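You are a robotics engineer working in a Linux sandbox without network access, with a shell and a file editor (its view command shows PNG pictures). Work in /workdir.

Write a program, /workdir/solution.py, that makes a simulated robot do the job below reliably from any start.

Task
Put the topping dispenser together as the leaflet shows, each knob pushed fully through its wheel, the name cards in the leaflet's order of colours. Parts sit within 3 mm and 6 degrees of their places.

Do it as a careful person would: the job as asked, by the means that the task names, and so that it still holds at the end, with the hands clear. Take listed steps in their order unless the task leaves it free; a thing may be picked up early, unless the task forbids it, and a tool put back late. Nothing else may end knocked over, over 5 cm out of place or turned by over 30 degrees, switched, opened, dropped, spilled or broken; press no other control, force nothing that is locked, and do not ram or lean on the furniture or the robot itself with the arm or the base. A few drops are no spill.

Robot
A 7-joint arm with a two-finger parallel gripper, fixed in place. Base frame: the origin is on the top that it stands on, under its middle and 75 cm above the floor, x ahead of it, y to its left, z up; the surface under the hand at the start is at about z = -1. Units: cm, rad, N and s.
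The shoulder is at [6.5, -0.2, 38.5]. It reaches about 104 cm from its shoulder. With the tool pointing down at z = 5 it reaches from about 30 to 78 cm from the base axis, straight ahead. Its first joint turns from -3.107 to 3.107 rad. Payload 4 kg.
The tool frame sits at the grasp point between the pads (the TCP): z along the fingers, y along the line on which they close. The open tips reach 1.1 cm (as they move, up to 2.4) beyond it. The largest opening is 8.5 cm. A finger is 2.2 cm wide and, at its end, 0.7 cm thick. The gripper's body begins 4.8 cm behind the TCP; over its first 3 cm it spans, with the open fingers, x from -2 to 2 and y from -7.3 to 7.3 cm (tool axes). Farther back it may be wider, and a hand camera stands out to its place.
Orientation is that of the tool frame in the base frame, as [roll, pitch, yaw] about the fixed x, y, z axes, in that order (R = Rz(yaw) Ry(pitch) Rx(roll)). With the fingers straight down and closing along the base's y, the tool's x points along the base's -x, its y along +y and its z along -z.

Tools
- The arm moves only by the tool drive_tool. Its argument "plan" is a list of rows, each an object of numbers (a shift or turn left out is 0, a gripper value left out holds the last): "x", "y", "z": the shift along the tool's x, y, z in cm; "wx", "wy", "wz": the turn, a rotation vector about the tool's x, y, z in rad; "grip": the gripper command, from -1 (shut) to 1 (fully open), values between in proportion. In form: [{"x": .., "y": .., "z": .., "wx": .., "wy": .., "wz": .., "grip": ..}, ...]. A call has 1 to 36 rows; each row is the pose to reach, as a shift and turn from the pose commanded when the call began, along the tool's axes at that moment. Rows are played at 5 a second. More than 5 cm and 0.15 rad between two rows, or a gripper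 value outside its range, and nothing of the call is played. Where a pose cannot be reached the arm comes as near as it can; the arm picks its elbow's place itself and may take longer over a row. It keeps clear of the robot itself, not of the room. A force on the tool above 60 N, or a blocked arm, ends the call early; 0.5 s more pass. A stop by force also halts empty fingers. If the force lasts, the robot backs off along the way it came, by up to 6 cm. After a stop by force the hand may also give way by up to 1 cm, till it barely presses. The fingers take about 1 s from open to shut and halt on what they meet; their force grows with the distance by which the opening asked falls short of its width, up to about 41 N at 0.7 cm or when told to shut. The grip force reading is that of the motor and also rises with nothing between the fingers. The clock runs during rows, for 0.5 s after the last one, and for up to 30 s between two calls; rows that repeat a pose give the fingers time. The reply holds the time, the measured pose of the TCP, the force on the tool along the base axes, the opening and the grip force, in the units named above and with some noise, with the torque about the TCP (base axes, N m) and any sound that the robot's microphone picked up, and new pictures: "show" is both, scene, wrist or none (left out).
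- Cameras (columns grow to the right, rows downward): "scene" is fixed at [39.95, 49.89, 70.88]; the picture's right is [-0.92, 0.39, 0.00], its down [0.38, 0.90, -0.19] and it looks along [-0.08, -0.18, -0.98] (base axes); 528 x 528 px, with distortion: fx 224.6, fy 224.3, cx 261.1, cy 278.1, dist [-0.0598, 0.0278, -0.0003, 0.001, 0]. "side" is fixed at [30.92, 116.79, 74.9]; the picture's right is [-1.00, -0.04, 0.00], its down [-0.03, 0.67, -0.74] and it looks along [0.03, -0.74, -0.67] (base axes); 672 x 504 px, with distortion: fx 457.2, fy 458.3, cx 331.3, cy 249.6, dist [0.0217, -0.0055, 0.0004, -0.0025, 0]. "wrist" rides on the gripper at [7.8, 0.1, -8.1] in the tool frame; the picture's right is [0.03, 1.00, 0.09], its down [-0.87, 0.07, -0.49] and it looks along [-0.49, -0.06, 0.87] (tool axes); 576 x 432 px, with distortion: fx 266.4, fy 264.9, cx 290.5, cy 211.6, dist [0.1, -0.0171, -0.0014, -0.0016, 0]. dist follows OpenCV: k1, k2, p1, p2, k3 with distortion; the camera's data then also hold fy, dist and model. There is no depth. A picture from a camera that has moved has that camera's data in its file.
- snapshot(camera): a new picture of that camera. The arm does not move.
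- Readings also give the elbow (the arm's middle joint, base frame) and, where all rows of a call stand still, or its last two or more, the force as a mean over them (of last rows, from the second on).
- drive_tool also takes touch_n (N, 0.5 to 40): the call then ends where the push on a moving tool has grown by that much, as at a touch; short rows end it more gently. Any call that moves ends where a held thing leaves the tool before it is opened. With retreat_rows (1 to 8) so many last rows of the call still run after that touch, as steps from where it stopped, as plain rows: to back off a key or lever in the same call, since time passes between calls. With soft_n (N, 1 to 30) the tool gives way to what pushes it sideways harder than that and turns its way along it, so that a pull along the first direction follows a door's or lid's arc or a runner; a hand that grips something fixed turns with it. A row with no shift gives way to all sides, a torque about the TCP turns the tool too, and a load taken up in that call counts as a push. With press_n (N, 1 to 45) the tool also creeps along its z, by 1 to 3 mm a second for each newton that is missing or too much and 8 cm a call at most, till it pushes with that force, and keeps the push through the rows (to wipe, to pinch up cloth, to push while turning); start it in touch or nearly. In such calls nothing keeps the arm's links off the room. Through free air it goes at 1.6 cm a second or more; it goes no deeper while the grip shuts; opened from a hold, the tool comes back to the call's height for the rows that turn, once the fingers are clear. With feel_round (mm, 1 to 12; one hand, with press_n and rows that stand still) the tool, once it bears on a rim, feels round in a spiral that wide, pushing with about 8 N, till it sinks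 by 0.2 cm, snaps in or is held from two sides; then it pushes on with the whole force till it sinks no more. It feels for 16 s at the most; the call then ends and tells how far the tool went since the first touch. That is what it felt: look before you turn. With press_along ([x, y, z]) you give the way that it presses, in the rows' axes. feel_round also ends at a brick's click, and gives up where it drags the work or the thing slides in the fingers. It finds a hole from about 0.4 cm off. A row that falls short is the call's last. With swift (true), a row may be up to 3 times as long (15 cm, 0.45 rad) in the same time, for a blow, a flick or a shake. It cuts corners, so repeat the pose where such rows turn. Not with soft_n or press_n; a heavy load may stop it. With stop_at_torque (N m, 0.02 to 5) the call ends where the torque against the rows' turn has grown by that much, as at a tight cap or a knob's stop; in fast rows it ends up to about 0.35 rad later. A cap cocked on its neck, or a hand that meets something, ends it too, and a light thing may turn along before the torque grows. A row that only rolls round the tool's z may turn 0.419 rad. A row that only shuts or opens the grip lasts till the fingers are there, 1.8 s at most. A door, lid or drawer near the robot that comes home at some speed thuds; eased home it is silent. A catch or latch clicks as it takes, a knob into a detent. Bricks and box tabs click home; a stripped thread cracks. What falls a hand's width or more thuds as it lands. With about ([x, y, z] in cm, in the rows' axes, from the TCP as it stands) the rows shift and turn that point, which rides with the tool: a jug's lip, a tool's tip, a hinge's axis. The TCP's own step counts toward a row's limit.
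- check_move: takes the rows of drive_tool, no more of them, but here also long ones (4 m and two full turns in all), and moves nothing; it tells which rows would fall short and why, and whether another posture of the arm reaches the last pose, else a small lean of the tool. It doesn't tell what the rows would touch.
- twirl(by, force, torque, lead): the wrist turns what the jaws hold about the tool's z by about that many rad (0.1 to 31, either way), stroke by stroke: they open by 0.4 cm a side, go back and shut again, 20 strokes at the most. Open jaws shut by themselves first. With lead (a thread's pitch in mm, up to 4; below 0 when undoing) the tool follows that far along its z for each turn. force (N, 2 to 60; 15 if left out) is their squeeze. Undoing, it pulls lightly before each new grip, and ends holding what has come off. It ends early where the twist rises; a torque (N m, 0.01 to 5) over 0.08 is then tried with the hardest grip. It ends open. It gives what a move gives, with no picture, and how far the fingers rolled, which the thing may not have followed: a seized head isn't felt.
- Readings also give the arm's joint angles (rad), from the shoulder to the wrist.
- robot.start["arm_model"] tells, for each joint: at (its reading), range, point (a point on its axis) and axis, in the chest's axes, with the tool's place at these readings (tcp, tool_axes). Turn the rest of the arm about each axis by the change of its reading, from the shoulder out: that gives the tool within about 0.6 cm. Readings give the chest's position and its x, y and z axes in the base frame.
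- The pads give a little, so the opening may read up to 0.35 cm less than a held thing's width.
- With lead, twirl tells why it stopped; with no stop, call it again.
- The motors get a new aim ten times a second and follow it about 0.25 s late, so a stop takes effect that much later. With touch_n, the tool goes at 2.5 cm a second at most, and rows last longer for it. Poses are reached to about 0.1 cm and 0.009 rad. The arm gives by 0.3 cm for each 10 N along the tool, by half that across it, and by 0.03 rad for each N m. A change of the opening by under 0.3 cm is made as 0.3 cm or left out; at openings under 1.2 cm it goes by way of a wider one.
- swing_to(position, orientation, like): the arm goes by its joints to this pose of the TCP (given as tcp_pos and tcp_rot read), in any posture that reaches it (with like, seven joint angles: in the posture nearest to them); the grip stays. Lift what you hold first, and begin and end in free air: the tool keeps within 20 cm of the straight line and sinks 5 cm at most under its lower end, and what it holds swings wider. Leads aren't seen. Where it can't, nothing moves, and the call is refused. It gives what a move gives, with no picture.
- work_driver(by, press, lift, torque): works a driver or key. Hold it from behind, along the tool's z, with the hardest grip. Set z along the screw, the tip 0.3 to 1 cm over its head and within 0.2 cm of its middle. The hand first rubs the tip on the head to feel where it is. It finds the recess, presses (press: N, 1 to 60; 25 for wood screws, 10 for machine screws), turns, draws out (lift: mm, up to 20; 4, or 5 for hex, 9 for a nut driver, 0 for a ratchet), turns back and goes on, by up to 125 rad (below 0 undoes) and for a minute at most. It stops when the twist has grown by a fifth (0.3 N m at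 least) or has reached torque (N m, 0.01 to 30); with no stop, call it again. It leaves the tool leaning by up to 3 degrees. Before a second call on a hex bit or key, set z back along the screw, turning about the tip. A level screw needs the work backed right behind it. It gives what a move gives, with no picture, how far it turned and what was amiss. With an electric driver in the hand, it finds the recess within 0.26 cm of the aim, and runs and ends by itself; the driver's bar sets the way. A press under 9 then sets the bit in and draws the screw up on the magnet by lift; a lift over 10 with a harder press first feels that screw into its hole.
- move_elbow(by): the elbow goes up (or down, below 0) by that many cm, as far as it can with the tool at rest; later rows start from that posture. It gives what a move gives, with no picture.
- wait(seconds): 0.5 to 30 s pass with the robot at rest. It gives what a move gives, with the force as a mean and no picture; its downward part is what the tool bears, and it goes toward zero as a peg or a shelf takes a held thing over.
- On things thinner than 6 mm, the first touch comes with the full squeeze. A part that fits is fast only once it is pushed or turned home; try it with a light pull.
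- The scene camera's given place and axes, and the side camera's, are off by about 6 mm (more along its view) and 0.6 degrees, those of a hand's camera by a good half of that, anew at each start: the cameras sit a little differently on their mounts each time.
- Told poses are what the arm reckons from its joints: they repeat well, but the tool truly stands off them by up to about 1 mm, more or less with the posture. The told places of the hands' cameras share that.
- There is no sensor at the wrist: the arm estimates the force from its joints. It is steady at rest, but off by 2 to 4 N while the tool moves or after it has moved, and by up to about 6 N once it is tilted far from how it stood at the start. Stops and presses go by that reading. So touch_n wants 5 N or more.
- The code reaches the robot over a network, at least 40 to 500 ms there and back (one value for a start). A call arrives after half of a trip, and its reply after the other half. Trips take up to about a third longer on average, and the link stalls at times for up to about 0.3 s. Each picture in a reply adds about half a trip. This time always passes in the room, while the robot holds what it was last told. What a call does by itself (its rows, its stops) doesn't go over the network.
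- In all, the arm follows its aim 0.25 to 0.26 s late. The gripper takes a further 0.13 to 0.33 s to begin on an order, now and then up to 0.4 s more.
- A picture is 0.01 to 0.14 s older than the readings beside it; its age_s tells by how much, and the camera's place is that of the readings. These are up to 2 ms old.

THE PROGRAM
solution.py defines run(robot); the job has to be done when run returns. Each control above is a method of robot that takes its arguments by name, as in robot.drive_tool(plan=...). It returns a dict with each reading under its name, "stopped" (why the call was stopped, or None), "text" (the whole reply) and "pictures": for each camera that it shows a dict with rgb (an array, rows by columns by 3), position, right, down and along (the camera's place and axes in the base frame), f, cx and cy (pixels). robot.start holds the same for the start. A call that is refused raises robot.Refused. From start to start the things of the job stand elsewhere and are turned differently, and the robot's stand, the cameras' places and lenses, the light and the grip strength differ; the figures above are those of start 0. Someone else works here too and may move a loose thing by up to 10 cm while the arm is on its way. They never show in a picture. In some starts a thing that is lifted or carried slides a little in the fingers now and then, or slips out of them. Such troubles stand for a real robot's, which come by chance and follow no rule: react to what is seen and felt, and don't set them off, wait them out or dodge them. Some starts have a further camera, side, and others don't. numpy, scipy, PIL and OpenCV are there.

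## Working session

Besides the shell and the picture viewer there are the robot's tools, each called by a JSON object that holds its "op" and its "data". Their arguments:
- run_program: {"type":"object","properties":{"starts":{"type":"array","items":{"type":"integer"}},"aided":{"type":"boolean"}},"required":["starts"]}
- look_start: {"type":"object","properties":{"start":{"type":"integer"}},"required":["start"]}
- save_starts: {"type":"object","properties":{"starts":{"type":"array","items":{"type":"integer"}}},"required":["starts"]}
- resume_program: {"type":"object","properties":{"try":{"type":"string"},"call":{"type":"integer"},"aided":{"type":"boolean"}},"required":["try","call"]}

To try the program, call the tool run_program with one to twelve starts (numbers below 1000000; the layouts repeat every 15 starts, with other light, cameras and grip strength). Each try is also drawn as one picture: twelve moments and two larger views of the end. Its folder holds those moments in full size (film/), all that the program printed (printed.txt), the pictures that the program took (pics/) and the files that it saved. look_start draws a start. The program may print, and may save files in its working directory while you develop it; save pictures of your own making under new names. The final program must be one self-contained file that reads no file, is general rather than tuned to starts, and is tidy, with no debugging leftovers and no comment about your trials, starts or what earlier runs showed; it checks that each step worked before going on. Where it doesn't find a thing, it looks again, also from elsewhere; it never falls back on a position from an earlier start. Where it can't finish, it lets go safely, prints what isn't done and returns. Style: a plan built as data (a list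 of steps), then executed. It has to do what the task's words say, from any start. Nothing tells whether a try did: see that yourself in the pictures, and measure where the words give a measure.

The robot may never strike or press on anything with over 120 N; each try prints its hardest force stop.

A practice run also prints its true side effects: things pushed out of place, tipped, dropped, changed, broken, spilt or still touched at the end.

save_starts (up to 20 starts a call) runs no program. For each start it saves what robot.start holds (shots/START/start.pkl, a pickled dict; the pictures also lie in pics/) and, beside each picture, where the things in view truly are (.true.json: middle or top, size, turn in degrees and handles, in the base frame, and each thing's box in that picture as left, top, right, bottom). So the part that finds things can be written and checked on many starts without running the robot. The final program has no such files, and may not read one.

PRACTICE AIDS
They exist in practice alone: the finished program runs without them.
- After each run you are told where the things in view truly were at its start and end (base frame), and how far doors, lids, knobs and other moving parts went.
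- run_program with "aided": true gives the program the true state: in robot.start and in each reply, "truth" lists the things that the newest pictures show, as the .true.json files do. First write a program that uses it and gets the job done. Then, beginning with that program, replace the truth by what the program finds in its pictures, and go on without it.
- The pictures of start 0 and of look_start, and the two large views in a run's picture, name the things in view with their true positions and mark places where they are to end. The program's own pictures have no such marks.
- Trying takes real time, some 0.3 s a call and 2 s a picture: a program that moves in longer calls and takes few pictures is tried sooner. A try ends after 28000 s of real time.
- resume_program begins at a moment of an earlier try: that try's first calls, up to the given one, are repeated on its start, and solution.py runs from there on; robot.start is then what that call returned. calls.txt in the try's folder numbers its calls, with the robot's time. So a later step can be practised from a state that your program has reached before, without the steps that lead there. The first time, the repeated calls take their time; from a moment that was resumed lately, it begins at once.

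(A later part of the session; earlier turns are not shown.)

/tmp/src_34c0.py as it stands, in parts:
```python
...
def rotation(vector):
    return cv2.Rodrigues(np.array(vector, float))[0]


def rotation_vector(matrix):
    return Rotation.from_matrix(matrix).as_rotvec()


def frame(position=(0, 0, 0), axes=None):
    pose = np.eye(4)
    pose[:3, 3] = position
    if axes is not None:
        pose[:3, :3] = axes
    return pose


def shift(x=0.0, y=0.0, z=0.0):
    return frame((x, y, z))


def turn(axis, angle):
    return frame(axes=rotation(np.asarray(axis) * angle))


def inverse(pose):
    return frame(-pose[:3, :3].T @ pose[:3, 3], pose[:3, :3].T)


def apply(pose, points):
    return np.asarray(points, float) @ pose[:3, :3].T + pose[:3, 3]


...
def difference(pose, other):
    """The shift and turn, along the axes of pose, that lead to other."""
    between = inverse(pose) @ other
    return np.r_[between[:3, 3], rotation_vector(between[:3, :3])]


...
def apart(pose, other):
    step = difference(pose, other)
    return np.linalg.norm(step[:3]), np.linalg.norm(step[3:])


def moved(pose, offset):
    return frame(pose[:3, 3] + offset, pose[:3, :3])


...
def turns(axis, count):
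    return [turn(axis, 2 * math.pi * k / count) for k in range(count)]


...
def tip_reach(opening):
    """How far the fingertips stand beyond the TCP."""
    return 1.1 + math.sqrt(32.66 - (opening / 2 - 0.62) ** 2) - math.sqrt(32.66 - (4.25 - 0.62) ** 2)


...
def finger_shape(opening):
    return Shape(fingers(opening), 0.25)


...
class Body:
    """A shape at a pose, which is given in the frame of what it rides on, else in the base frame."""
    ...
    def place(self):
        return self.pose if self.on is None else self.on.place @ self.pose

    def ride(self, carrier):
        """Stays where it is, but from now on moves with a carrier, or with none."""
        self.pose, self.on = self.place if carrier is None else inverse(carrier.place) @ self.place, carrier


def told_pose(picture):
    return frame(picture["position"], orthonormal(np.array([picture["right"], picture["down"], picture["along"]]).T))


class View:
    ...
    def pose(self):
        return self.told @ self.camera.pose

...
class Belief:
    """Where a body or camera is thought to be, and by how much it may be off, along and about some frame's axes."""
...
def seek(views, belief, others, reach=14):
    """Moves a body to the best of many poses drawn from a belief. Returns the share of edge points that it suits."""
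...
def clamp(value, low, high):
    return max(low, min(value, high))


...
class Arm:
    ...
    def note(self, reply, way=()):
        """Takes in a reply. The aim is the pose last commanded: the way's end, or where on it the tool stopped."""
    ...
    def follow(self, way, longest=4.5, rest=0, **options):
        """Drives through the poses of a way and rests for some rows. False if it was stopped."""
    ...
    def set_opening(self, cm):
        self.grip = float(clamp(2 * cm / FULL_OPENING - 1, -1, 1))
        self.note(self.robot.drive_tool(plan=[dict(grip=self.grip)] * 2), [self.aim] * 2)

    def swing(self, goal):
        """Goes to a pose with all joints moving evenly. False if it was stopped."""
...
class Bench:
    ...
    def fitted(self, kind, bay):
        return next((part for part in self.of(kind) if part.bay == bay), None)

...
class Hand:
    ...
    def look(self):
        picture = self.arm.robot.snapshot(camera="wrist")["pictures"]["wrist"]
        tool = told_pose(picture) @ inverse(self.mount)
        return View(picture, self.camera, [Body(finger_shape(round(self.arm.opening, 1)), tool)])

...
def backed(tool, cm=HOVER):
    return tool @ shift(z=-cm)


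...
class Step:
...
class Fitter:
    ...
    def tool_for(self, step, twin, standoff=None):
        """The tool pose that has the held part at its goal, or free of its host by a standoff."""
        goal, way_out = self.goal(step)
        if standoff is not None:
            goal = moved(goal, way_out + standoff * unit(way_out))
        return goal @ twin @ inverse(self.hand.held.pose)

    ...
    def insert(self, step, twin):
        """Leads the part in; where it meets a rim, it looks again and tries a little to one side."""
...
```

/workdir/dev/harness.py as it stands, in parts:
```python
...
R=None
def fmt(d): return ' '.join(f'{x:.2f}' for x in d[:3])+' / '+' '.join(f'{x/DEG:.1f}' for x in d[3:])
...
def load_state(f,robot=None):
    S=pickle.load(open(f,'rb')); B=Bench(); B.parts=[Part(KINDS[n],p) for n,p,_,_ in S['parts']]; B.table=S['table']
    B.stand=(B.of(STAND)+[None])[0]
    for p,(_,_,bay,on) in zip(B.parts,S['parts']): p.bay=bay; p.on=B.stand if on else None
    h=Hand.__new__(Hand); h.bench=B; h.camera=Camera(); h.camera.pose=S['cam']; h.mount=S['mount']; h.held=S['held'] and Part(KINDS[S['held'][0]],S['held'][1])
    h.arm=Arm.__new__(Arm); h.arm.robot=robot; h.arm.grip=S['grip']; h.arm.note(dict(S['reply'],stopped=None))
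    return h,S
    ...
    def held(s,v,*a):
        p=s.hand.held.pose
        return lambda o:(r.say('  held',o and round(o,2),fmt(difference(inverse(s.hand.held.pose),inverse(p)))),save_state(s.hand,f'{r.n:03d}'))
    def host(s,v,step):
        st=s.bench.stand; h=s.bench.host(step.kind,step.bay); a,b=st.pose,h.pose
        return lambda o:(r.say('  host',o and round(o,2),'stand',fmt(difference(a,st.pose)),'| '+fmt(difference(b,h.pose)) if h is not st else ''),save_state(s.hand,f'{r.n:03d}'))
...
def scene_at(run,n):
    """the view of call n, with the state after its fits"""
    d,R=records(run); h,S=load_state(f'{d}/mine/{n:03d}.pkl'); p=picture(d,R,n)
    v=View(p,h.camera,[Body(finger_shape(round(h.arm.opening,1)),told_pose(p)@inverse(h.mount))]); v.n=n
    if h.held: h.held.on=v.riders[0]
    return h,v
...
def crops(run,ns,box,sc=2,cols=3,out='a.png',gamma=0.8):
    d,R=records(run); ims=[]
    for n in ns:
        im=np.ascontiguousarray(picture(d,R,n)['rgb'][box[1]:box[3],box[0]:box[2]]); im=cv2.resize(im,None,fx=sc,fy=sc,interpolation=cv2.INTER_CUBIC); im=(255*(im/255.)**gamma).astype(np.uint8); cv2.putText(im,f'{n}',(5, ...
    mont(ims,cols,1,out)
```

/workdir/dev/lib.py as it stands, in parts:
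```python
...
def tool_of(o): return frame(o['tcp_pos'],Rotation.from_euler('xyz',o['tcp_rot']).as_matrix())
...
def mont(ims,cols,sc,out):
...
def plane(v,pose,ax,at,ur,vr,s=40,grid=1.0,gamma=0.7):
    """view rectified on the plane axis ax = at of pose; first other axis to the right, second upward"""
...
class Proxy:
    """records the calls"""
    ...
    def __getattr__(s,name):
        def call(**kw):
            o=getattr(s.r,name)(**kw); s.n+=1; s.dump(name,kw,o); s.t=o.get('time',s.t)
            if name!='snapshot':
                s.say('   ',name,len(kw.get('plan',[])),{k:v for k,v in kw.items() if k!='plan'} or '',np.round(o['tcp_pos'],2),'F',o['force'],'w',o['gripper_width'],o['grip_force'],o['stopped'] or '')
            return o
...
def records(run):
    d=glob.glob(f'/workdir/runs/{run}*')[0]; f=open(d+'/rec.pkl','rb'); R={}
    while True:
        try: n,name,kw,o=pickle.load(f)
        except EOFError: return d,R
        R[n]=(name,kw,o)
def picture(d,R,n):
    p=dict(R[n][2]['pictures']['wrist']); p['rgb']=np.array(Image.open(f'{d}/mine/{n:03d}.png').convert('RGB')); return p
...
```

```bash
cd /workdir; d=$(ls -d runs/* | tail -1); echo $d; grep -v drive_tool $d/log.txt
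```

```text
runs/017_start7
197 0.3 0 [ 0.1  0.6 -1.5] [-0.03  0.01 -0.  ] 0.01 0.00 -0.01 / -0.0 -0.0 -0.1 | 0.01 -0.01 -0.01 / -0.1 0.1 0.0
199 0.6 0.0 [ 0.5 -0.3 -0.8] [-0.   -0.04  0.03] 0.00 0.04 -0.02 / -0.0 -0.1 -0.2 | -0.00 -0.03 0.00 / -0.3 0.2 0.1
201 0.8 -0.02 [ 0.8 -3.6  0.9] [-0.02 -0.2   0.09] 0.02 0.05 -0.02 / -0.3 -0.1 -0.3 | -0.01 -0.05 0.00 / -0.4 0.2 0.1
203 1.0 -0.11 [ 0.4 -6.   3. ] [-0.01 -0.38  0.12] 0.03 0.06 -0.02 / -0.4 -0.2 -0.3 | -0.02 -0.06 0.01 / -0.4 0.3 0.1
205 1.2 -0.22 [-1.4 -9.5  3.9] [ 0.02 -0.55  0.1 ] 0.05 0.07 -0.02 / -0.5 -0.2 -0.3 | -0.02 -0.07 -0.00 / -0.5 0.3 0.1
207 1.4 -0.32 [-1.4 -9.8  4.7] [ 0.03 -0.71  0.06] 0.05 0.07 -0.03 / -0.4 -0.2 -0.3 | -0.02 -0.08 -0.02 / -0.5 0.3 0.1
209 1.6 -0.37 [ -1.9 -10.7   5.2] [ 0.05 -0.77 -0.02] 0.06 0.08 -0.04 / -0.1 -0.3 -0.3 | -0.04 -0.08 -0.01 / -0.6 0.3 0.1
211 1.8 -0.35 [ -3.  -10.8   5.5] [ 0.03 -0.81  0.04] 0.07 0.08 -0.02 / -0.5 -0.3 -0.3 | -0.04 -0.02 0.01 / -0.8 0.3 0.0
213 2.0 -0.38 [ -0.2 -11.6   6.4] [ 0.04 -0.74 -0.03] 0.07 0.07 -0.06 / -0.3 -0.4 -0.4 | -0.05 -0.08 0.01 / -0.8 0.3 0.2
215 2.2 -0.35 [ -1.  -12.2   8. ] [ 0.02 -0.79  0.02] 0.09 0.08 -0.05 / -0.6 -0.4 -0.4 | -0.06 -0.02 0.04 / -1.1 0.3 0.2
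217 2.4 -0.37 [ -1.5 -12.6   8.5] [ 0.05 -0.77  0.07] 0.09 0.08 -0.04 / -0.6 -0.4 -0.4 | -0.04 0.04 0.05 / -1.5 0.3 0.2
219 2.6 -0.43 [ -1.5 -13.2  10.4] [ 0.05 -0.83  0.09] 0.09 0.08 -0.02 / -0.3 -0.4 -0.3 | -0.01 0.13 0.04 / -2.0 0.3 0.1
221 2.8 -0.52 [ -0.3 -14.3  11.9] [ 0.04 -0.92  0.07] 0.08 0.07 -0.01 / -0.3 -0.4 -0.3 | -0.02 0.12 0.08 / -2.3 0.3 0.0
223 3.0 -0.58 [ -1.7 -13.9  13.2] [ 0.04 -0.98  0.07] 0.08 0.07 0.01 / -0.4 -0.5 -0.3 | -0.03 0.15 0.11 / -2.7 0.3 -0.1
225 3.2 -0.65 [ -1.7 -13.9  11.7] [ 0.04 -1.04  0.08] 0.08 0.05 0.03 / -0.6 -0.4 -0.3 | -0.03 0.21 0.10 / -3.0 0.2 -0.1
227 3.4 -0.72 [ -1.4 -14.4  13.7] [ 0.06 -1.04  0.05] 0.09 0.04 0.07 / -0.9 -0.5 -0.3 | 0.00 0.30 0.11 / -3.5 0.3 -0.1
229 3.6 -0.77 [ -2.  -16.1  16.5] [ 0.02 -1.13 -0.01] 0.08 0.02 0.09 / -1.0 -0.5 -0.3 | -0.02 0.34 0.10 / -3.9 0.3 -0.1
231 3.8 -0.76 [ -3.3 -15.6  16.6] [ 0.01 -1.09  0.03] 0.08 -0.00 0.14 / -1.3 -0.5 -0.3 | -0.01 0.40 0.11 / -4.4 0.4 -0.1
233 4.0 -0.78 [ -2.2 -15.2  18.5] [ 0.01 -1.09 -0.  ] 0.07 -0.02 0.16 / -1.5 -0.5 -0.4 | -0.01 0.48 0.12 / -5.0 0.4 -0.1
235 4.2 -0.78 [ -0.9 -13.8  14. ] [ 0.02 -0.82 -0.1 ] 0.10 -0.08 0.30 / -2.5 -0.6 -0.2 | 0.03 0.71 0.09 / -5.8 0.3 -0.3
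237 4.4 -0.68 [ -3.1 -13.   14.4] [ 0.02 -0.78 -0.07] 0.10 -0.14 0.39 / -3.1 -0.6 -0.0 | 0.04 0.85 0.03 / -6.2 0.2 -0.4
```

```bash
cd /workdir/dev; python -c "
from harness import *
h,v=scene_at('013_start7',195); d,R=records('017_start7'); A=h.bench.stand.pose[:3,:3]; t0=tool_of(R[196][2]); k=h.held; k0=k.pose
for n in range(196,238,2):
    o=R[n][2]; t=tool_of(o); p=picture(d,R,n+1); v=View(p,h.camera,[Body(finger_shape(1.9),told_pose(p)@inverse(h.mount))]); k.on=v.riders[0]; b=Belief(k,0.1,2); seek([v],b,[]); fit([(v,k)],[b],[])
    print(n,(np.array(o['mean force'])@A).round(1),(np.array(o['moment'])@A).round(2),(rotation_vector(t[:3,:3]@t0[:3,:3].T)@A/DEG).round(1),o['gripper_width'],fmt(difference(k0,k.pose)))
"
```

```text
196 [ 0.1  0.6 -1.5] [-0.08 -0.02  0.13] [0. 0. 0.] 1.86 0.01 0.04 -0.02 / -0.6 -0.1 -0.4
198 [ 0.5 -0.3 -0.8] [-0.19  0.06  0.33] [0. 0. 0.] 1.86 0.01 0.06 -0.01 / -0.0 -0.1 0.0
200 [ 0.8 -3.6  0.9] [-0.06 -0.08  0.09] [-0.1 -0.  -0. ] 1.86 0.02 0.07 -0.02 / 0.4 -0.3 0.3
202 [ 0.4 -6.   3. ] [-0.23 -0.11  0.14] [-0.3  0.  -0.1] 1.86 0.04 0.06 -0.03 / 0.8 -0.4 0.7
204 [-1.4 -9.5  3.9] [0.04 0.05 0.2 ] [-0.5  0.1  0.1] 1.86 0.05 0.07 -0.04 / 1.4 -0.6 1.0
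206 [-1.4 -9.8  4.7] [-0.12  0.11  0.17] [-0.5  0.1  0.1] 1.94 0.07 0.07 -0.05 / 1.6 -0.7 1.2
208 [ -1.9 -10.7   5.2] [-0.2   0.12  0.25] [-0.7 -0.   0.1] 1.94 0.08 0.05 -0.06 / 2.0 -0.9 1.4
210 [ -3.  -10.8   5.5] [-0.11 -0.36  0.23] [-0.7 -0.   0.1] 1.94 0.09 0.04 -0.06 / 2.1 -1.1 1.4
212 [ -0.2 -11.6   6.4] [-0.13  0.17  0.32] [-0.6 -0.   0.1] 1.94 0.09 0.08 -0.05 / 2.6 -1.2 1.8
214 [ -1.  -12.2   8. ] [0.11 0.03 0.19] [-0.7 -0.   0.1] 1.94 0.08 0.09 -0.04 / 3.1 -1.4 2.0
216 [ -1.5 -12.6   8.5] [ 0.29 -0.1   0.31] [-0.6  0.  -0.1] 1.94 0.08 0.09 -0.04 / 3.2 -1.4 2.2
218 [ -1.5 -13.2  10.4] [ 0.39 -0.11  0.34] [-0.5 -0.1  0.1] 1.94 0.09 0.09 -0.04 / 3.4 -1.4 2.1
220 [ -0.3 -14.3  11.9] [0.39 0.14 0.27] [-0.4 -0.1 -0.1] 1.94 0.10 0.10 -0.02 / 3.6 -1.4 2.2
222 [ -1.7 -13.9  13.2] [ 0.26 -0.09  0.29] [-0.5 -0.1 -0.1] 1.94 0.10 0.10 -0.01 / 4.0 -1.3 2.0
224 [ -1.7 -13.9  11.7] [0.2  0.24 0.32] [-0.5 -0.2 -0.1] 1.94 0.09 0.11 0.01 / 4.2 -1.2 2.0
226 [ -1.4 -14.4  13.7] [0.46 0.17 0.26] [-0.3 -0.2 -0.1] 1.94 0.10 0.12 0.06 / 5.0 -1.3 1.5
228 [ -2.  -16.1  16.5] [0.76 0.07 0.45] [-0.4 -0.4 -0.1] 1.94 0.12 0.13 0.09 / 5.8 -1.5 1.4
230 [ -3.3 -15.6  16.6] [ 0.68 -0.14  0.35] [-0.4 -0.4 -0.1] 1.94 0.11 0.14 0.11 / 6.4 -1.7 1.6
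232 [ -2.2 -15.2  18.5] [ 0.79 -0.07  0.3 ] [-0.2 -0.4 -0.2] 1.94 0.11 0.16 0.16 / 7.3 -2.0 1.5
234 [ -0.9 -13.8  14. ] [ 0.72 -0.23  0.3 ] [-0.2 -0.4 -0.2] 1.94 0.14 0.19 0.24 / 9.3 -1.9 0.3
236 [ -3.1 -13.   14.4] [ 0.71 -0.05  0.18] [-0.1 -0.4 -0.2] 1.94 0.12 0.21 0.29 / 10.3 -2.1 0.8
```

```bash
cd /workdir; cat > solution.py <<'E'
import sys
sys.path.insert(0,'/workdir/dev')
from harness import *
def run(robot):
  r=Proxy(robot,195); h,S=load_state('/workdir/runs/013_start7/mine/195.pkl',r); r.hand=h; F=Fitter(h); arm=h.arm; step=Step(KNOB,-1); st=h.bench.stand
  tw=min(KNOB.twins,key=lambda t:apart(F.tool_for(step,t),arm.pose)[1]); A=h.bench.stand.pose[:3,:3]; ch=h.bench.host(KNOB,-1); wh=h.bench.fitted(WHEEL,-1); c0,w0=ch.pose,wh.pose
  T={ph:moved(F.tool_for(step,turn(Y,ph*DEG)@tw,0),0.06*Z) for ph in range(-30,31,5)}
  arm.follow([moved(T[0],0.9*A[:,1]-0.08*Z)],0.1,rest=3); d=0.9; ph=0
  for k in range(8):
    to=30 if k%2==0 else -10; phs=range(ph,to+(1 if to>ph else -1),5 if to>ph else -5); ph=to
    arm.follow([moved(T[p],(d+0.15*i/len(phs))*A[:,1]-0.12*Z) for i,p in enumerate(phs)],1,rest=4); f=np.array(arm.reply.get('mean force',arm.reply['force']))@A
    v=h.look(); h.held.on=v.riders[0]; P=h.bench.parts+[h.held]; e=(arm.pose-T[ph])[:3,3]@A
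    for p,b in ((ch,Belief(ch,0.1,2.5)),(wh,Belief(wh,0.1,(1,10,1)))):
        seek([v],b,P); a=fit([(v,p)],[b],P)
    print(r.n,ph,f.round(1),e.round(2),fmt(difference(c0,ch.pose)),'|',fmt(difference(w0,wh.pose)),file=r.log)
    d=e[1]+0.28
E
```

```text
(no output)
```

{"op": "resume_program", "data": {"try": "013_start7", "call": 195}}

```text
start 7: the program ran to its end; ended at 467 s after 17 calls; force stops 0; side effects: td knob0 is still touched; picture: runs/018_start7/film.png
truly, at the start (base frame, cm): topping dispenser stand middle [32.8, 15.6, 3.5], turned 81.0 degrees; crumb catcher middle [49.2, 14.8, 0.0], turned 91.0 degrees; granola name card middle [31.9, 54.5, 1.3], turned -84.0 degrees; wheel chute middle [51.6, 49.6, 2.5], turned 91.0 degrees; portion wheel middle [25.1, 59.7, 1.2], turned 93.0 degrees; dispenser knob middle [39.6, 39.0, 1.4], turned 106.0 degrees; topping hopper middle [48.6, -24.5, 4.9], turned 62.0 degrees; hopper lid middle [48.9, -7.0, 0.8], turned 98.0 degrees; raisins name card middle [33.5, 39.3, 1.3], turned -83.0 degrees; wheel chute middle [25.1, 47.9, 2.5], turned 95.0 degrees; portion wheel middle [26.7, 40.4, 1.2], turned 91.0 degrees; dispenser knob middle [39.3, 47.6, 1.4], turned 96.0 degrees; topping hopper middle [35.4, -22.5, 4.9], turned 87.0 degrees; hopper lid middle [36.2, -8.2, 0.8], turned 93.0 degrees; almonds name card middle [32.7, 46.9, 1.3], turned -84.0 degrees; wheel chute middle [51.6, 40.6, 2.5], turned 79.0 degrees
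truly, at the end (base frame, cm): topping dispenser stand middle [32.8, 15.6, 3.5], turned 81.0 degrees; crumb catcher middle [33.9, 15.3, 0.6], turned 81.0 degrees; granola name card middle [31.9, 54.5, 1.3], turned -84.0 degrees; wheel chute middle [33.1, 26.1, 9.5], turned 81.0 degrees; portion wheel middle [31.5, 15.9, 11.3], turned 81.0 degrees; dispenser knob middle [35.3, 4.6, 11.3], turned 81.0 degrees; topping hopper middle [48.6, -24.5, 4.9], turned 62.0 degrees; hopper lid middle [48.9, -7.0, 0.8], turned 98.0 degrees; raisins name card middle [33.5, 39.3, 1.3], turned -83.0 degrees; wheel chute middle [29.8, 5.5, 9.5], turned 81.0 degrees; portion wheel middle [29.7, 5.5, 11.3], turned 81.0 degrees; dispenser knob middle [39.3, 47.6, 1.4], turned 96.0 degrees; topping hopper middle [35.4, -22.5, 4.9], turned 87.0 degrees; hopper lid middle [36.2, -8.2, 0.8], turned 93.0 degrees; almonds name card middle [32.7, 46.9, 1.3], turned -84.0 degrees; wheel chute middle [31.5, 15.9, 9.5], turned 81.0 degrees
```

```bash
cd /workdir; d=$(ls -d runs/* | tail -1); echo $d; grep -v drive_tool $d/log.txt
```

```text
runs/018_start7
198 30 [ 0.2 -4.4  3.9] [0.03 0.73 0.09] 0.00 0.10 0.06 / -0.5 0.1 -0.2 | -0.04 0.12 0.05 / -0.3 11.5 0.2
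200 -10 [-0.9 -4.   0.7] [-0.07  0.86  0.03] 0.04 0.05 0.01 / -0.4 0.1 -0.3 | 0.01 0.07 0.06 / -0.4 10.7 0.1
202 30 [ 1.8 -2.6  3. ] [0.04 1.1  0.07] 0.03 0.12 0.05 / -0.0 0.2 -0.1 | -0.04 0.23 0.10 / -0.7 15.7 0.1
204 -10 [-1.1 -3.6  1.1] [-0.03  1.28  0.04] 0.10 0.07 0.04 / -1.0 -0.0 -0.3 | -0.04 0.28 0.11 / -1.0 9.8 -0.2
206 30 [ 0.8 -5.8  3.3] [0.1  1.4  0.12] 0.06 0.15 0.08 / -0.6 -0.1 -0.2 | -0.05 0.32 0.09 / -1.4 16.2 -0.1
208 -10 [-0.4 -4.7  2. ] [-0.05  1.46  0.06] 0.10 0.09 0.01 / -0.6 -0.1 -0.4 | -0.05 0.30 0.06 / -1.2 0.8 -0.3
210 30 [ 2.2 -5.5  5.1] [0.08 1.59 0.12] 0.08 0.13 0.05 / -1.3 -0.2 -0.3 | -0.04 0.37 0.11 / -1.4 17.8 -0.3
212 -10 [-0.3 -5.2  1.3] [-0.09  1.65  0.04] 0.09 0.09 -0.00 / -0.5 -0.1 -0.3 | -0.09 0.43 0.09 / -1.6 9.7 -0.0
```

```bash
cd /workdir/dev; python -c "
from harness import *
h,v=scene_at('013_start7',195); d,R=records('018_start7'); ims=[]; ch=h.bench.host(KNOB,-1)
for n in (198,202,206,210,200,204,208,212):
    v=View(picture(d,R,n),h.camera); e=apply(inverse(ch.place@shift(z=5.1)),v.pose[:3,3]); a=math.atan2(e[0],e[2])
    im=plane(v,ch.place@shift(z=5.1)@turn(Y,a)@turn(Z,math.pi/2),2,0,(-5,3.5),(-3.5,3.5),40,20); cv2.putText(im,f'{n} {a/DEG:.0f}',(5,30),0,0.7,(255,0,255),2); ims.append(im)
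mont(ims,4,1,'a.png')
"
```

```text
(no output)
```

View /workdir/v/a.png

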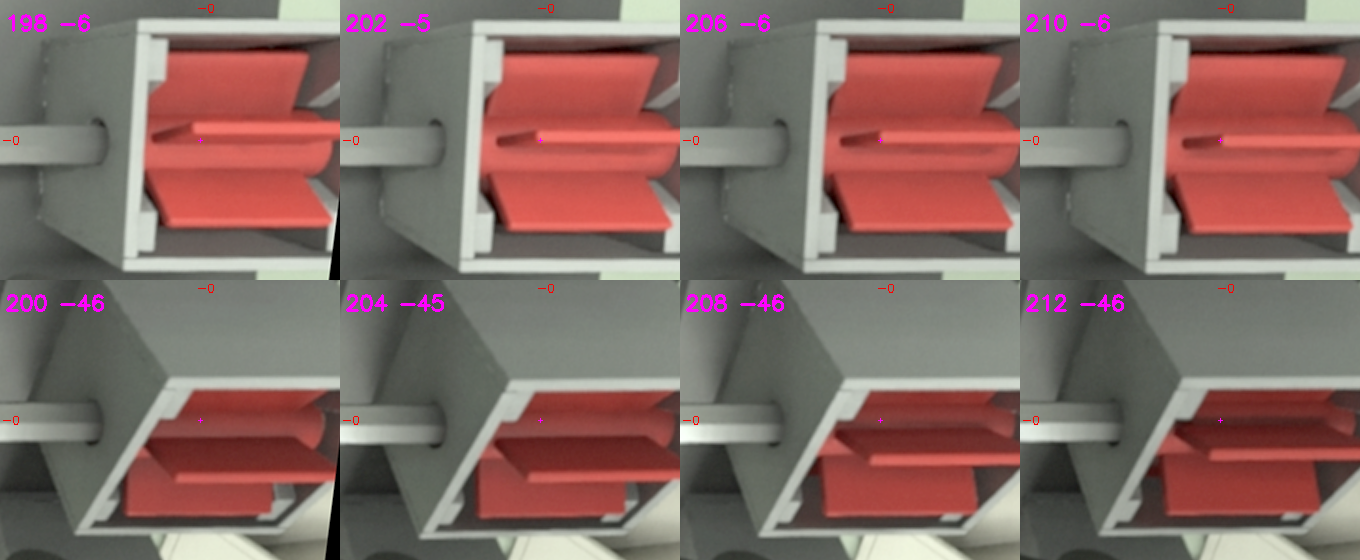

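```bash
cd /workdir; cat > solution.py <<'E'
import sys
sys.path.insert(0,'/workdir/dev')
from harness import *
def run(robot):
  r=Proxy(robot,195); h,S=load_state('/workdir/runs/013_start7/mine/195.pkl',r); r.hand=h; F=Fitter(h); arm=h.arm; step=Step(KNOB,-1); st=h.bench.stand
  tw=min(KNOB.twins,key=lambda t:apart(F.tool_for(step,t),arm.pose)[1]); A=h.bench.stand.pose[:3,:3]; ch=h.bench.host(KNOB,-1); wh=h.bench.fitted(WHEEL,-1); c0,w0=ch.pose,wh.pose
  seat=h.bench.seat(KNOB,-1); k=h.held; k0=k.pose
  def tool(y,ph,z=-0.08): return seat@shift(0,y,z)@turn(Y,ph*DEG)@tw@inverse(k.pose)
  y=-5.7+0.8; arm.follow([tool(y,0,0.03)],0.15,rest=3); adv=0.35; last=-5.1
  phs=[7.5*x for x in (1,2,3,4,4,3,2,1,0,-1,-2,-3,-4,-4,-3,-2,-1,0)]
  for c in range(24):
    arm.follow([tool(y+adv*(i+1)/len(phs),p) for i,p in enumerate(phs)],1,rest=2); y+=adv; f=np.array(arm.reply.get('mean force',arm.reply['force']))@A
    lag=(arm.aim-arm.pose)[:3,3]@A[:,1]
    v=h.look(); h.held.on=v.riders[0]; P=h.bench.parts+[h.held]
    for p,b in ((k,Belief(k,0.1,2)),(ch,Belief(ch,0.1,2.5)),(wh,Belief(wh,0.1,(1,10,1)))):
        seek([v],b,P); a=fit([(v,p)],[b],P)
    e=difference(seat,k.place@inverse(tw))
    print(r.n,f.round(1),round(lag,2),fmt(e),'|',fmt(difference(k0,k.pose)),'|',fmt(difference(c0,ch.pose)),'|',round(difference(w0,wh.pose)[4]/DEG),file=r.log)
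    y=e[1]+lag; adv=min(clamp(0.27-lag+0.8*(e[1]-last),-0.1,0.5),0.45-y)
    if e[1]>-0.5 and e[1]-last<0.02: break
    last=e[1]
  arm.follow([tool(e[1]-0.1,0,0)],rest=2); arm.set_opening(2.4); arm.follow([backed(arm.aim,1.5),backed(arm.aim,7)],1,rest=1); h.look()
E
```

```text
(no output)
```

{"op": "resume_program", "data": {"try": "013_start7", "call": 195}}

```text
start 7: the program ran to its end; ended at 581 s after 53 calls; force stops 0; side effects: none; picture: runs/019_start7/film.png
truly, at the start (base frame, cm): topping dispenser stand middle [32.8, 15.6, 3.5], turned 81.0 degrees; crumb catcher middle [49.2, 14.8, 0.0], turned 91.0 degrees; granola name card middle [31.9, 54.5, 1.3], turned -84.0 degrees; wheel chute middle [51.6, 49.6, 2.5], turned 91.0 degrees; portion wheel middle [25.1, 59.7, 1.2], turned 93.0 degrees; dispenser knob middle [39.6, 39.0, 1.4], turned 106.0 degrees; topping hopper middle [48.6, -24.5, 4.9], turned 62.0 degrees; hopper lid middle [48.9, -7.0, 0.8], turned 98.0 degrees; raisins name card middle [33.5, 39.3, 1.3], turned -83.0 degrees; wheel chute middle [25.1, 47.9, 2.5], turned 95.0 degrees; portion wheel middle [26.7, 40.4, 1.2], turned 91.0 degrees; dispenser knob middle [39.3, 47.6, 1.4], turned 96.0 degrees; topping hopper middle [35.4, -22.5, 4.9], turned 87.0 degrees; hopper lid middle [36.2, -8.2, 0.8], turned 93.0 degrees; almonds name card middle [32.7, 46.9, 1.3], turned -84.0 degrees; wheel chute middle [51.6, 40.6, 2.5], turned 79.0 degrees
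truly, at the end (base frame, cm): topping dispenser stand middle [32.7, 15.6, 3.5], turned 81.0 degrees; crumb catcher middle [33.9, 15.3, 0.6], turned 81.0 degrees; granola name card middle [31.9, 54.5, 1.3], turned -84.0 degrees; wheel chute middle [33.1, 26.1, 9.5], turned 81.0 degrees; portion wheel middle [31.5, 15.9, 11.3], turned 81.0 degrees; dispenser knob middle [32.5, 4.9, 11.2], turned 80.0 degrees; topping hopper middle [48.6, -24.5, 4.9], turned 62.0 degrees; hopper lid middle [48.9, -7.0, 0.8], turned 98.0 degrees; raisins name card middle [33.5, 39.3, 1.3], turned -83.0 degrees; wheel chute middle [29.8, 5.5, 9.5], turned 80.0 degrees; portion wheel middle [29.8, 5.4, 11.5], turned 79.0 degrees; dispenser knob middle [39.3, 47.6, 1.4], turned 96.0 degrees; topping hopper middle [35.4, -22.5, 4.9], turned 87.0 degrees; hopper lid middle [36.2, -8.2, 0.8], turned 93.0 degrees; almonds name card middle [32.7, 46.9, 1.3], turned -84.0 degrees; wheel chute middle [31.4, 15.9, 9.5], turned 81.0 degrees
```

```bash
cd /workdir; d=$(ls -d runs/* | tail -1); echo $d; grep -v drive_tool $d/log.txt; tail -3 $d/log.txt
```

```text
runs/019_start7
198 [-0.2 -2.   0.5] 0.1 0.02 -4.57 0.06 / 0.5 -0.2 0.1 | 0.01 0.06 0.00 / 0.6 -0.1 0.3 | 0.03 0.03 0.02 / -0.4 0.0 -0.2 | 12
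200 [-0.2 -5.5  2.3] 0.27 0.04 -4.23 0.10 / 0.6 -0.3 0.1 | 0.03 0.05 -0.01 / 1.1 -0.3 0.7 | 0.06 0.05 0.02 / -1.1 -0.0 -0.3 | 12
202 [-0.4 -5.1  2.4] 0.3 0.09 -3.95 0.10 / 0.7 -0.4 0.3 | 0.05 0.07 -0.02 / 1.8 -0.5 1.1 | 0.09 0.05 0.02 / -0.9 0.0 -0.4 | 19
204 [-0.5 -4.8  4.1] 0.27 0.06 -3.75 0.12 / 0.3 -0.7 -0.2 | 0.07 0.06 -0.03 / 2.1 -0.7 1.2 | 0.10 0.07 0.02 / -1.0 -0.1 -0.4 | 9
206 [-0.6 -5.1  3.3] 0.24 0.04 -3.48 0.13 / -0.6 -0.3 -1.0 | 0.04 0.15 0.02 / 1.8 -0.7 0.4 | 0.09 0.06 -0.01 / -1.0 -0.1 -0.4 | 17
208 [-1.5 -4.7  4.5] 0.29 0.11 -3.34 0.13 / 0.5 -0.4 0.4 | 0.05 0.06 0.01 / 2.4 -0.9 1.0 | 0.11 0.09 0.03 / -1.2 -0.1 -0.5 | 17
210 [-0.2 -5.5  2.7] 0.26 0.09 -3.21 0.09 / -0.1 -0.3 -0.1 | 0.06 0.05 0.00 / 2.5 -1.0 0.9 | 0.10 0.09 0.00 / -0.8 -0.1 -0.5 | 8
212 [-0.7 -5.6  4.3] 0.22 0.11 -3.06 0.08 / 0.2 -0.5 -0.1 | 0.07 0.05 -0.01 / 2.7 -1.1 0.9 | 0.11 0.09 0.00 / -0.9 -0.1 -0.5 | 17
214 [-0.1 -4.4  2.9] 0.22 0.11 -2.83 0.10 / -0.1 -0.5 -0.2 | 0.07 0.11 0.00 / 2.7 -1.1 0.8 | 0.11 0.10 0.01 / -1.1 -0.1 -0.5 | 8
216 [-0.4 -4.6  2.8] 0.27 0.11 -2.66 0.13 / 0.0 -0.4 0.1 | 0.06 0.11 0.02 / 2.9 -1.1 0.8 | 0.12 0.08 0.01 / -1.4 -0.2 -0.5 | 17
218 [ 0.4 -4.5  3.7] 0.27 0.09 -2.47 0.13 / -0.3 -0.2 -0.3 | 0.04 0.14 0.04 / 2.9 -0.9 0.7 | 0.12 0.10 0.01 / -1.1 -0.1 -0.5 | 8
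220 [-1.3 -4.9  3.5] 0.23 0.11 -2.30 0.11 / 0.4 -0.4 0.6 | 0.04 0.12 0.04 / 3.4 -0.9 1.2 | 0.12 0.12 0.02 / -1.1 -0.2 -0.5 | 17
222 [-1.6 -5.8  5.2] 0.26 0.05 -2.18 0.10 / 0.2 -0.4 0.2 | 0.06 0.10 0.02 / 3.8 -0.9 1.5 | 0.11 0.11 0.00 / -1.2 -0.2 -0.6 | 15
224 [-1.2 -5.5  4.4] 0.21 0.06 -2.03 0.09 / 0.2 -0.2 0.2 | 0.06 0.12 0.00 / 4.2 -1.0 1.8 | 0.12 0.10 0.02 / -1.2 -0.2 -0.6 | 11
226 [-1.1 -4.3  2.2] 0.25 0.04 -1.88 0.12 / 0.3 -0.4 -0.2 | 0.08 0.12 0.01 / 4.6 -1.1 1.5 | 0.10 0.10 0.03 / -1.6 -0.2 -0.6 | 14
228 [-2.9 -5.7  3.5] 0.25 0.08 -1.75 0.11 / -0.2 -0.1 0.5 | 0.10 0.11 -0.01 / 4.7 -1.0 1.9 | 0.11 0.10 0.04 / -1.7 -0.2 -0.6 | 16
230 [-1.2 -4.   3.3] 0.26 0.07 -1.61 0.07 / -0.1 -0.0 0.2 | 0.11 0.12 -0.03 / 4.8 -1.0 2.1 | 0.11 0.10 0.05 / -1.7 -0.2 -0.7 | 17
232 [ 1.7 -4.8  4.1] 0.26 0.06 -1.48 0.06 / -0.1 -0.3 0.1 | 0.12 0.12 -0.06 / 4.9 -0.9 2.2 | 0.10 0.11 0.06 / -1.9 -0.2 -0.7 | 16
234 [-2.6 -3.1  3.4] 0.28 0.10 -1.38 0.06 / -0.2 -0.2 0.2 | 0.14 0.12 -0.08 / 5.0 -0.8 2.4 | 0.13 0.10 0.06 / -2.1 -0.2 -0.8 | 17
236 [-0.9 -5.   3.5] 0.27 0.10 -1.29 0.04 / -0.1 -0.2 0.2 | 0.16 0.12 -0.10 / 5.2 -0.7 2.6 | 0.13 0.10 0.08 / -2.1 -0.2 -1.0 | 18
238 [-1.3 -4.8  4.4] 0.27 0.08 -1.22 0.04 / -0.3 -0.2 0.3 | 0.17 0.12 -0.12 / 5.3 -0.6 2.8 | 0.09 0.08 0.06 / -2.1 -0.3 -1.5 | 14
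240 [-2.2 -4.2  2.5] 0.17 0.04 -1.08 0.00 / -0.5 -0.2 0.4 | 0.17 0.13 -0.15 / 5.2 -0.5 3.3 | 0.08 0.08 0.07 / -2.6 -0.3 -1.5 | 17
242 [-3.5 -4.   0.6] 0.25 0.07 -0.95 0.06 / -0.6 -0.2 0.4 | 0.17 0.13 -0.19 / 5.2 -0.4 3.8 | 0.10 0.10 0.12 / -2.9 0.0 -1.8 | 17
244 [-2.1 -5.1  1.3] 0.28 0.08 -0.85 0.04 / -0.1 0.1 0.0 | 0.19 0.13 -0.19 / 5.4 -0.2 3.7 | 0.10 0.08 0.13 / -3.2 -0.1 -2.0 | 13
[245 576s]     drive_tool 3  [35.29  4.26 14.87] F [0.4, -1.2, 1.0] w 1.94 35.7 
[246 578s]     drive_tool 2  [35.28  4.26 14.86] F [-0.1, -1.4, 0.3] w 2.39 0.1 
[247 580s]     drive_tool 9  [34.61  4.36 21.84] F [0.6, -1.5, 0.1] w 2.39 0.0 
```

```bash
cd /workdir; cat > solution.py <<'E'
import sys
sys.path.insert(0,'/workdir/dev')
from harness import *
def run(robot):
  r=Proxy(robot,204); h,S=load_state('/workdir/runs/013_start7/mine/195.pkl',r); r.hand=h; F=Fitter(h); arm=h.arm; step=Step(KNOB,-1); st=h.bench.stand
  tw=min(KNOB.twins,key=lambda t:apart(F.tool_for(step,t),arm.pose)[1]); A=h.bench.stand.pose[:3,:3]; ch=h.bench.host(KNOB,-1); wh=h.bench.fitted(WHEEL,-1); c0,w0=ch.pose,wh.pose
  seat=h.bench.seat(KNOB,-1); k=h.held; C=ch.place; s0=st.pose
  arm.note(robot.start); arm.aim=moved(arm.pose,0.27*A[:,1]-0.2*Z)
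  arm.follow([moved(arm.pose,-0.1*A[:,1]-0.08*Z)],rest=2); arm.set_opening(2.6); k.pose=arm.pose@k.pose; k.on=None; h.held=None; h.bench.parts.append(k); k.ride(st)
  arm.follow([backed(arm.aim,1.5),backed(arm.aim,4)],1,rest=1)
  def tool(w,th,dy=0,dz=0):
    return C@shift(0,-2.5+dy,6.6+dz)@turn(X,th)@POINTING_DOWN@side@shift(0,sg*w/2,0.4-tip_reach(w))
  side=min(turns(Z,2),key=lambda s:apart(C@POINTING_DOWN@s,arm.pose)[1]); sg=side[0,0]
  def rep(tag):
    f=np.array(arm.reply.get('mean force',arm.reply['force']))@A; v=h.look(); P=h.bench.parts
    for p,b in ((k,Belief(k,(0.1,0.25,0.1),2)),(ch,Belief(ch,0.1,2.5)),(wh,Belief(wh,0.1,(1,10,1)))):
        seek([v],b,P); a=fit([(v,p)],[b],P)
    tip=apply(inverse(C)@arm.pose,(0,-sg*arm.opening/2,tip_reach(arm.opening)))
    print(r.n,tag,arm.opening,arm.reply['grip_force'],f.round(1),tip.round(2),fmt(difference(h.bench.seat(KNOB,-1),k.place@inverse(tw))),'|',fmt(difference(c0,ch.pose)),'|',round(difference(w0,wh.pose)[4]/DEG),file=r.log)
  rep('free'); w=7.6; arm.set_opening(w); th=math.asin(1.1/w); arm.swing(tool(w,th,0.1,2.5)); rep('over')
  arm.follow([tool(w,th,0.12,1.0)],rest=1); arm.follow([tool(w,th,0.12,0)],0.1,touch_n=6); rep('down')
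  while w>3.0:
    w-=0.35; th=math.asin(1.1/max(w,3.5)); arm.grip=2*w/8.5-1; arm.follow([tool(w,th,0.0,0)],rest=4); k.pose=moved(k.pose,(0,0.2,0)); rep(round(w,2))
    if arm.opening>w+0.75: break
  w=arm.opening+0.4; arm.grip=2*w/8.5-1; arm.follow([tool(w,th,0.08,0)],rest=3); arm.follow([backed(arm.aim,1.5),backed(arm.aim,7)],1,rest=1); rep('end')
E
```

```text
(no output)
```

{"op": "resume_program", "data": {"try": "019_start7", "call": 204}}

```text
start 7: the program ran to its end; ended at 509 s after 41 calls; force stops 0; side effects: none; picture: runs/020_start7/film.png
truly, at the start (base frame, cm): topping dispenser stand middle [32.8, 15.6, 3.5], turned 81.0 degrees; crumb catcher middle [49.2, 14.8, 0.0], turned 91.0 degrees; granola name card middle [31.9, 54.5, 1.3], turned -84.0 degrees; wheel chute middle [51.6, 49.6, 2.5], turned 91.0 degrees; portion wheel middle [25.1, 59.7, 1.2], turned 93.0 degrees; dispenser knob middle [39.6, 39.0, 1.4], turned 106.0 degrees; topping hopper middle [48.6, -24.5, 4.9], turned 62.0 degrees; hopper lid middle [48.9, -7.0, 0.8], turned 98.0 degrees; raisins name card middle [33.5, 39.3, 1.3], turned -83.0 degrees; wheel chute middle [25.1, 47.9, 2.5], turned 95.0 degrees; portion wheel middle [26.7, 40.4, 1.2], turned 91.0 degrees; dispenser knob middle [39.3, 47.6, 1.4], turned 96.0 degrees; topping hopper middle [35.4, -22.5, 4.9], turned 87.0 degrees; hopper lid middle [36.2, -8.2, 0.8], turned 93.0 degrees; almonds name card middle [32.7, 46.9, 1.3], turned -84.0 degrees; wheel chute middle [51.6, 40.6, 2.5], turned 79.0 degrees
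truly, at the end (base frame, cm): topping dispenser stand middle [32.8, 15.6, 3.5], turned 81.0 degrees; crumb catcher middle [33.9, 15.3, 0.6], turned 81.0 degrees; granola name card middle [31.9, 54.5, 1.3], turned -84.0 degrees; wheel chute middle [33.1, 26.1, 9.5], turned 81.0 degrees; portion wheel middle [31.5, 15.9, 11.3], turned 81.0 degrees; dispenser knob middle [37.5, 4.0, 5.8], turned 86.0 degrees; topping hopper middle [48.6, -24.5, 4.9], turned 62.0 degrees; hopper lid middle [48.9, -7.0, 0.8], turned 98.0 degrees; raisins name card middle [33.5, 39.3, 1.3], turned -83.0 degrees; wheel chute middle [34.9, 4.5, 10.8], turned 78.0 degrees; portion wheel middle [36.7, 4.1, 11.1], turned 80.0 degrees; dispenser knob middle [39.3, 47.6, 1.4], turned 96.0 degrees; topping hopper middle [35.4, -22.5, 4.9], turned 87.0 degrees; hopper lid middle [36.2, -8.2, 0.8], turned 93.0 degrees; almonds name card middle [32.7, 46.9, 1.3], turned -84.0 degrees; wheel chute middle [31.5, 15.9, 9.5], turned 81.0 degrees
```

```bash
cd /workdir; d=$(ls -d runs/* | tail -1); echo $d; grep -v "drive_tool\|swing" $d/log.txt; head -3 runs/019_start7/calls.txt | cut -c1-100; wc -l runs/019_start7/calls.txt
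```

```text
runs/020_start7
208 free 2.58 0.0 [ 0.7 -0.6 -0.4] [-0.06 -7.29 10.04] -0.47 -3.36 0.29 / -4.2 -1.3 -2.5 | 0.14 -0.08 0.02 / 3.9 1.0 -0.1 | -7
211 over 7.64 0.1 [0.  1.  0.4] [ 0.03 -2.31  8.63] -0.48 -3.89 0.17 / -1.8 -0.4 -4.7 | 0.26 -0.05 0.18 / 4.4 -0.2 -1.8 | -7
214 down 7.71 2.0 [1.2 1.8 4.3] [ 0.06 -2.13  7.58] -0.39 -3.98 0.21 / -1.8 0.0 -3.4 | 0.33 0.01 0.25 / 5.4 -1.0 -2.4 | 2
216 7.25 7.56 11.0 [ 5.1  4.  22.1] [ 0.25 -2.07  7.43] -0.34 -3.79 0.40 / -4.9 -0.0 -4.1 | 0.15 0.15 0.45 / 9.0 -0.9 -0.7 | 14
218 6.9 7.18 9.9 [ 4.4  4.  21.1] [ 0.29 -2.13  7.36] -0.37 -3.78 0.42 / -5.1 -0.0 -4.7 | 0.06 0.21 0.51 / 10.1 -0.8 -0.5 | 19
220 6.55 6.8 8.9 [ 6.4  4.8 20. ] [ 0.36 -2.08  7.32] -0.38 -3.75 0.46 / -4.7 0.5 -4.6 | 0.02 0.21 0.47 / 10.0 -0.7 -0.5 | 6
222 6.2 6.38 8.5 [ 8.2  5.8 18.4] [ 0.43 -2.11  7.26] -0.38 -3.74 0.49 / -4.8 1.5 -4.4 | 0.02 0.21 0.49 / 10.3 -0.7 -0.6 | 7
224 5.85 6.08 7.4 [ 9.6  4.5 17.7] [ 0.48 -2.13  7.24] -0.36 -3.58 0.47 / -4.5 2.4 -4.2 | 0.01 0.21 0.50 / 10.5 -0.8 -0.6 | 7
226 5.5 5.66 7.6 [ 8.7  2.7 19.6] [ 0.51 -2.16  7.19] -0.36 -3.57 0.46 / -3.9 3.2 -4.4 | 0.01 0.22 0.52 / 10.7 -0.8 -0.6 | 9
228 5.15 5.32 6.8 [10.6  3.6 16.5] [ 0.53 -2.15  7.17] -0.31 -3.27 0.42 / -3.5 3.8 -4.4 | 0.01 0.22 0.55 / 10.9 -0.8 -0.7 | 9
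230 4.8 4.98 5.4 [10.8  2.6 16.9] [ 0.47 -2.18  7.14] -0.30 -3.24 0.39 / -4.2 4.5 -3.4 | 0.02 0.22 0.54 / 10.7 -0.8 -0.7 | 12
232 4.45 4.6 5.7 [ 9.6  2.4 15. ] [ 0.46 -2.21  7.1 ] -0.29 -3.02 0.36 / -4.9 5.0 -3.6 | 0.02 0.22 0.54 / 10.7 -0.8 -0.7 | 10
234 4.1 4.26 5.5 [ 9.   1.9 13.5] [ 0.47 -2.18  7.06] -0.27 -2.88 0.31 / -4.6 5.5 -3.7 | 0.00 0.22 0.52 / 10.5 -0.8 -0.7 | 9
236 3.75 3.84 4.9 [ 8.6  4.1 14.9] [ 0.48 -2.17  7.02] -0.20 -2.20 0.24 / -5.2 5.9 -3.1 | -0.00 0.21 0.49 / 10.3 -0.8 -0.7 | 10
238 3.4 3.57 4.6 [11.2  2.6 12.4] [ 0.46 -2.17  7.02] -0.17 -2.21 0.17 / -4.7 6.4 -2.9 | 0.00 0.22 0.52 / 9.9 -1.1 -0.6 | 10
240 3.05 3.19 5.2 [10.4  3.8 13. ] [ 0.47 -2.12  7.  ] -0.17 -2.19 0.16 / -4.0 6.5 -2.6 | 0.01 0.20 0.49 / 9.6 -0.9 -0.7 | 11
242 2.7 2.81 4.8 [ 9.1  2.9 14.2] [ 0.47 -2.12  7.02] -0.17 -2.18 0.17 / -4.0 6.7 -2.4 | 0.02 0.19 0.49 / 9.8 -0.9 -0.6 | 11
245 end 3.19 0.0 [ 0.7  0.  -0.7] [-0.01 -4.48 13.11] -0.25 -2.77 -0.14 / 0.1 4.7 -0.7 | 0.04 0.23 0.53 / 5.5 1.3 -2.2 | 14
1 1.1 s drive_tool
2 4.7 s swing_to
3 5.0 s snapshot
248 runs/019_start7/calls.txt
```

```bash
cd /workdir/dev; python -c "
from harness import *
crops('020_start7',[208,211,214,245],(100,120,576,432),1.4,2)"
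```

```text
(no output)
```

View /workdir/v/a.png

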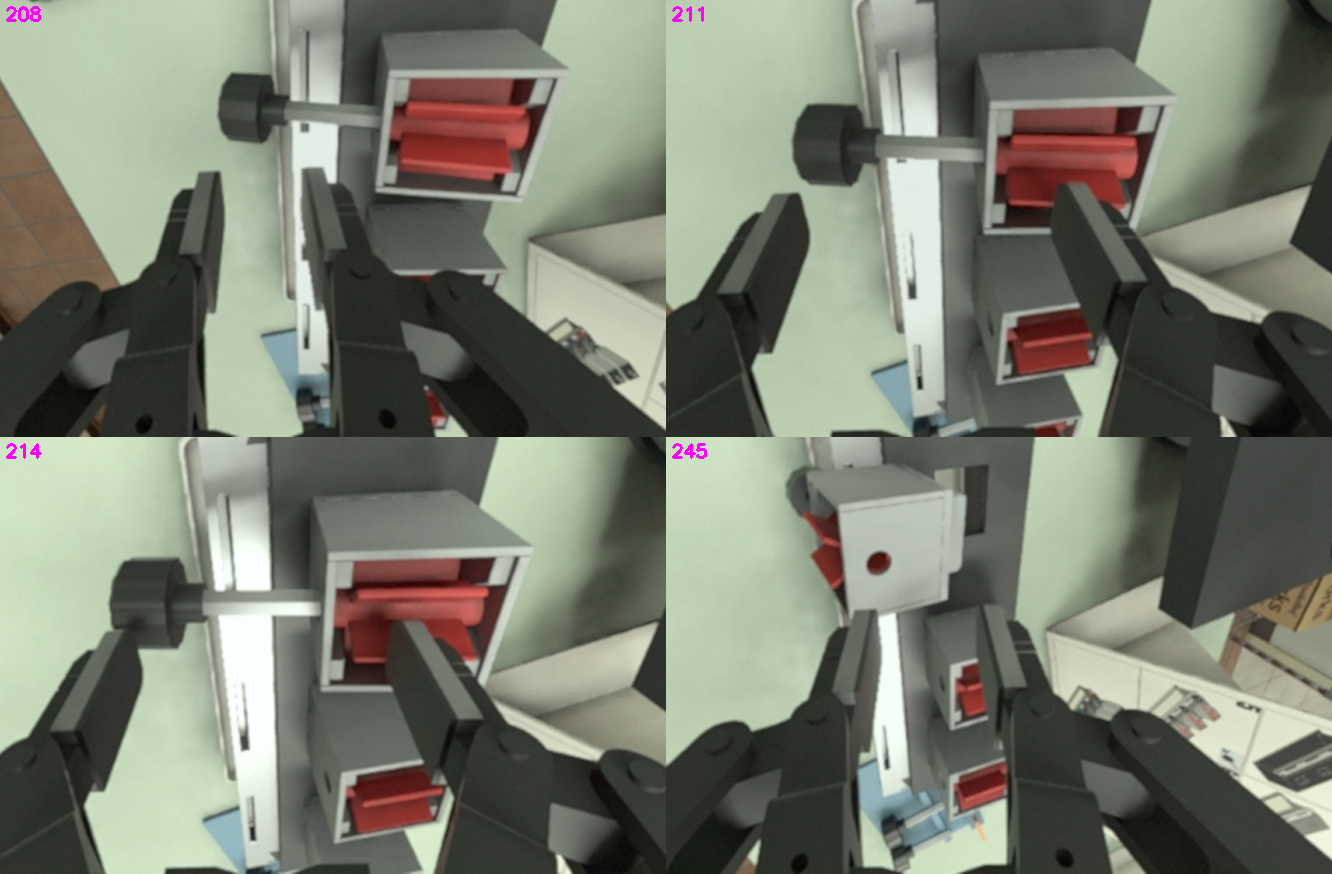

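```bash
cd /workdir; cat > solution.py <<'E'
import sys
sys.path.insert(0,'/workdir/dev')
from harness import *
def run(robot):
  r=Proxy(robot,204); h,S=load_state('/workdir/runs/013_start7/mine/195.pkl',r); r.hand=h; arm=h.arm
  A=h.bench.stand.pose[:3,:3]; arm.note(robot.start)
  arm.follow([moved(arm.pose,-0.3*A[:,1])],rest=2); arm.follow([moved(arm.aim,8*Z)],0.4,rest=2); h.look()
  arm.follow([moved(arm.aim,-22*A[:,1]-6*Z)],1,rest=2); p=arm.aim
  for a in (30,60,85):
    arm.follow([frame(p[:3,3],rotation(-A[:,0]*a*DEG)@p[:3,:3])],rest=10); h.look()
  p=arm.aim; arm.follow([moved(p,4*Z),p]*5,rest=10); h.look()
E
```

```text
(no output)
```

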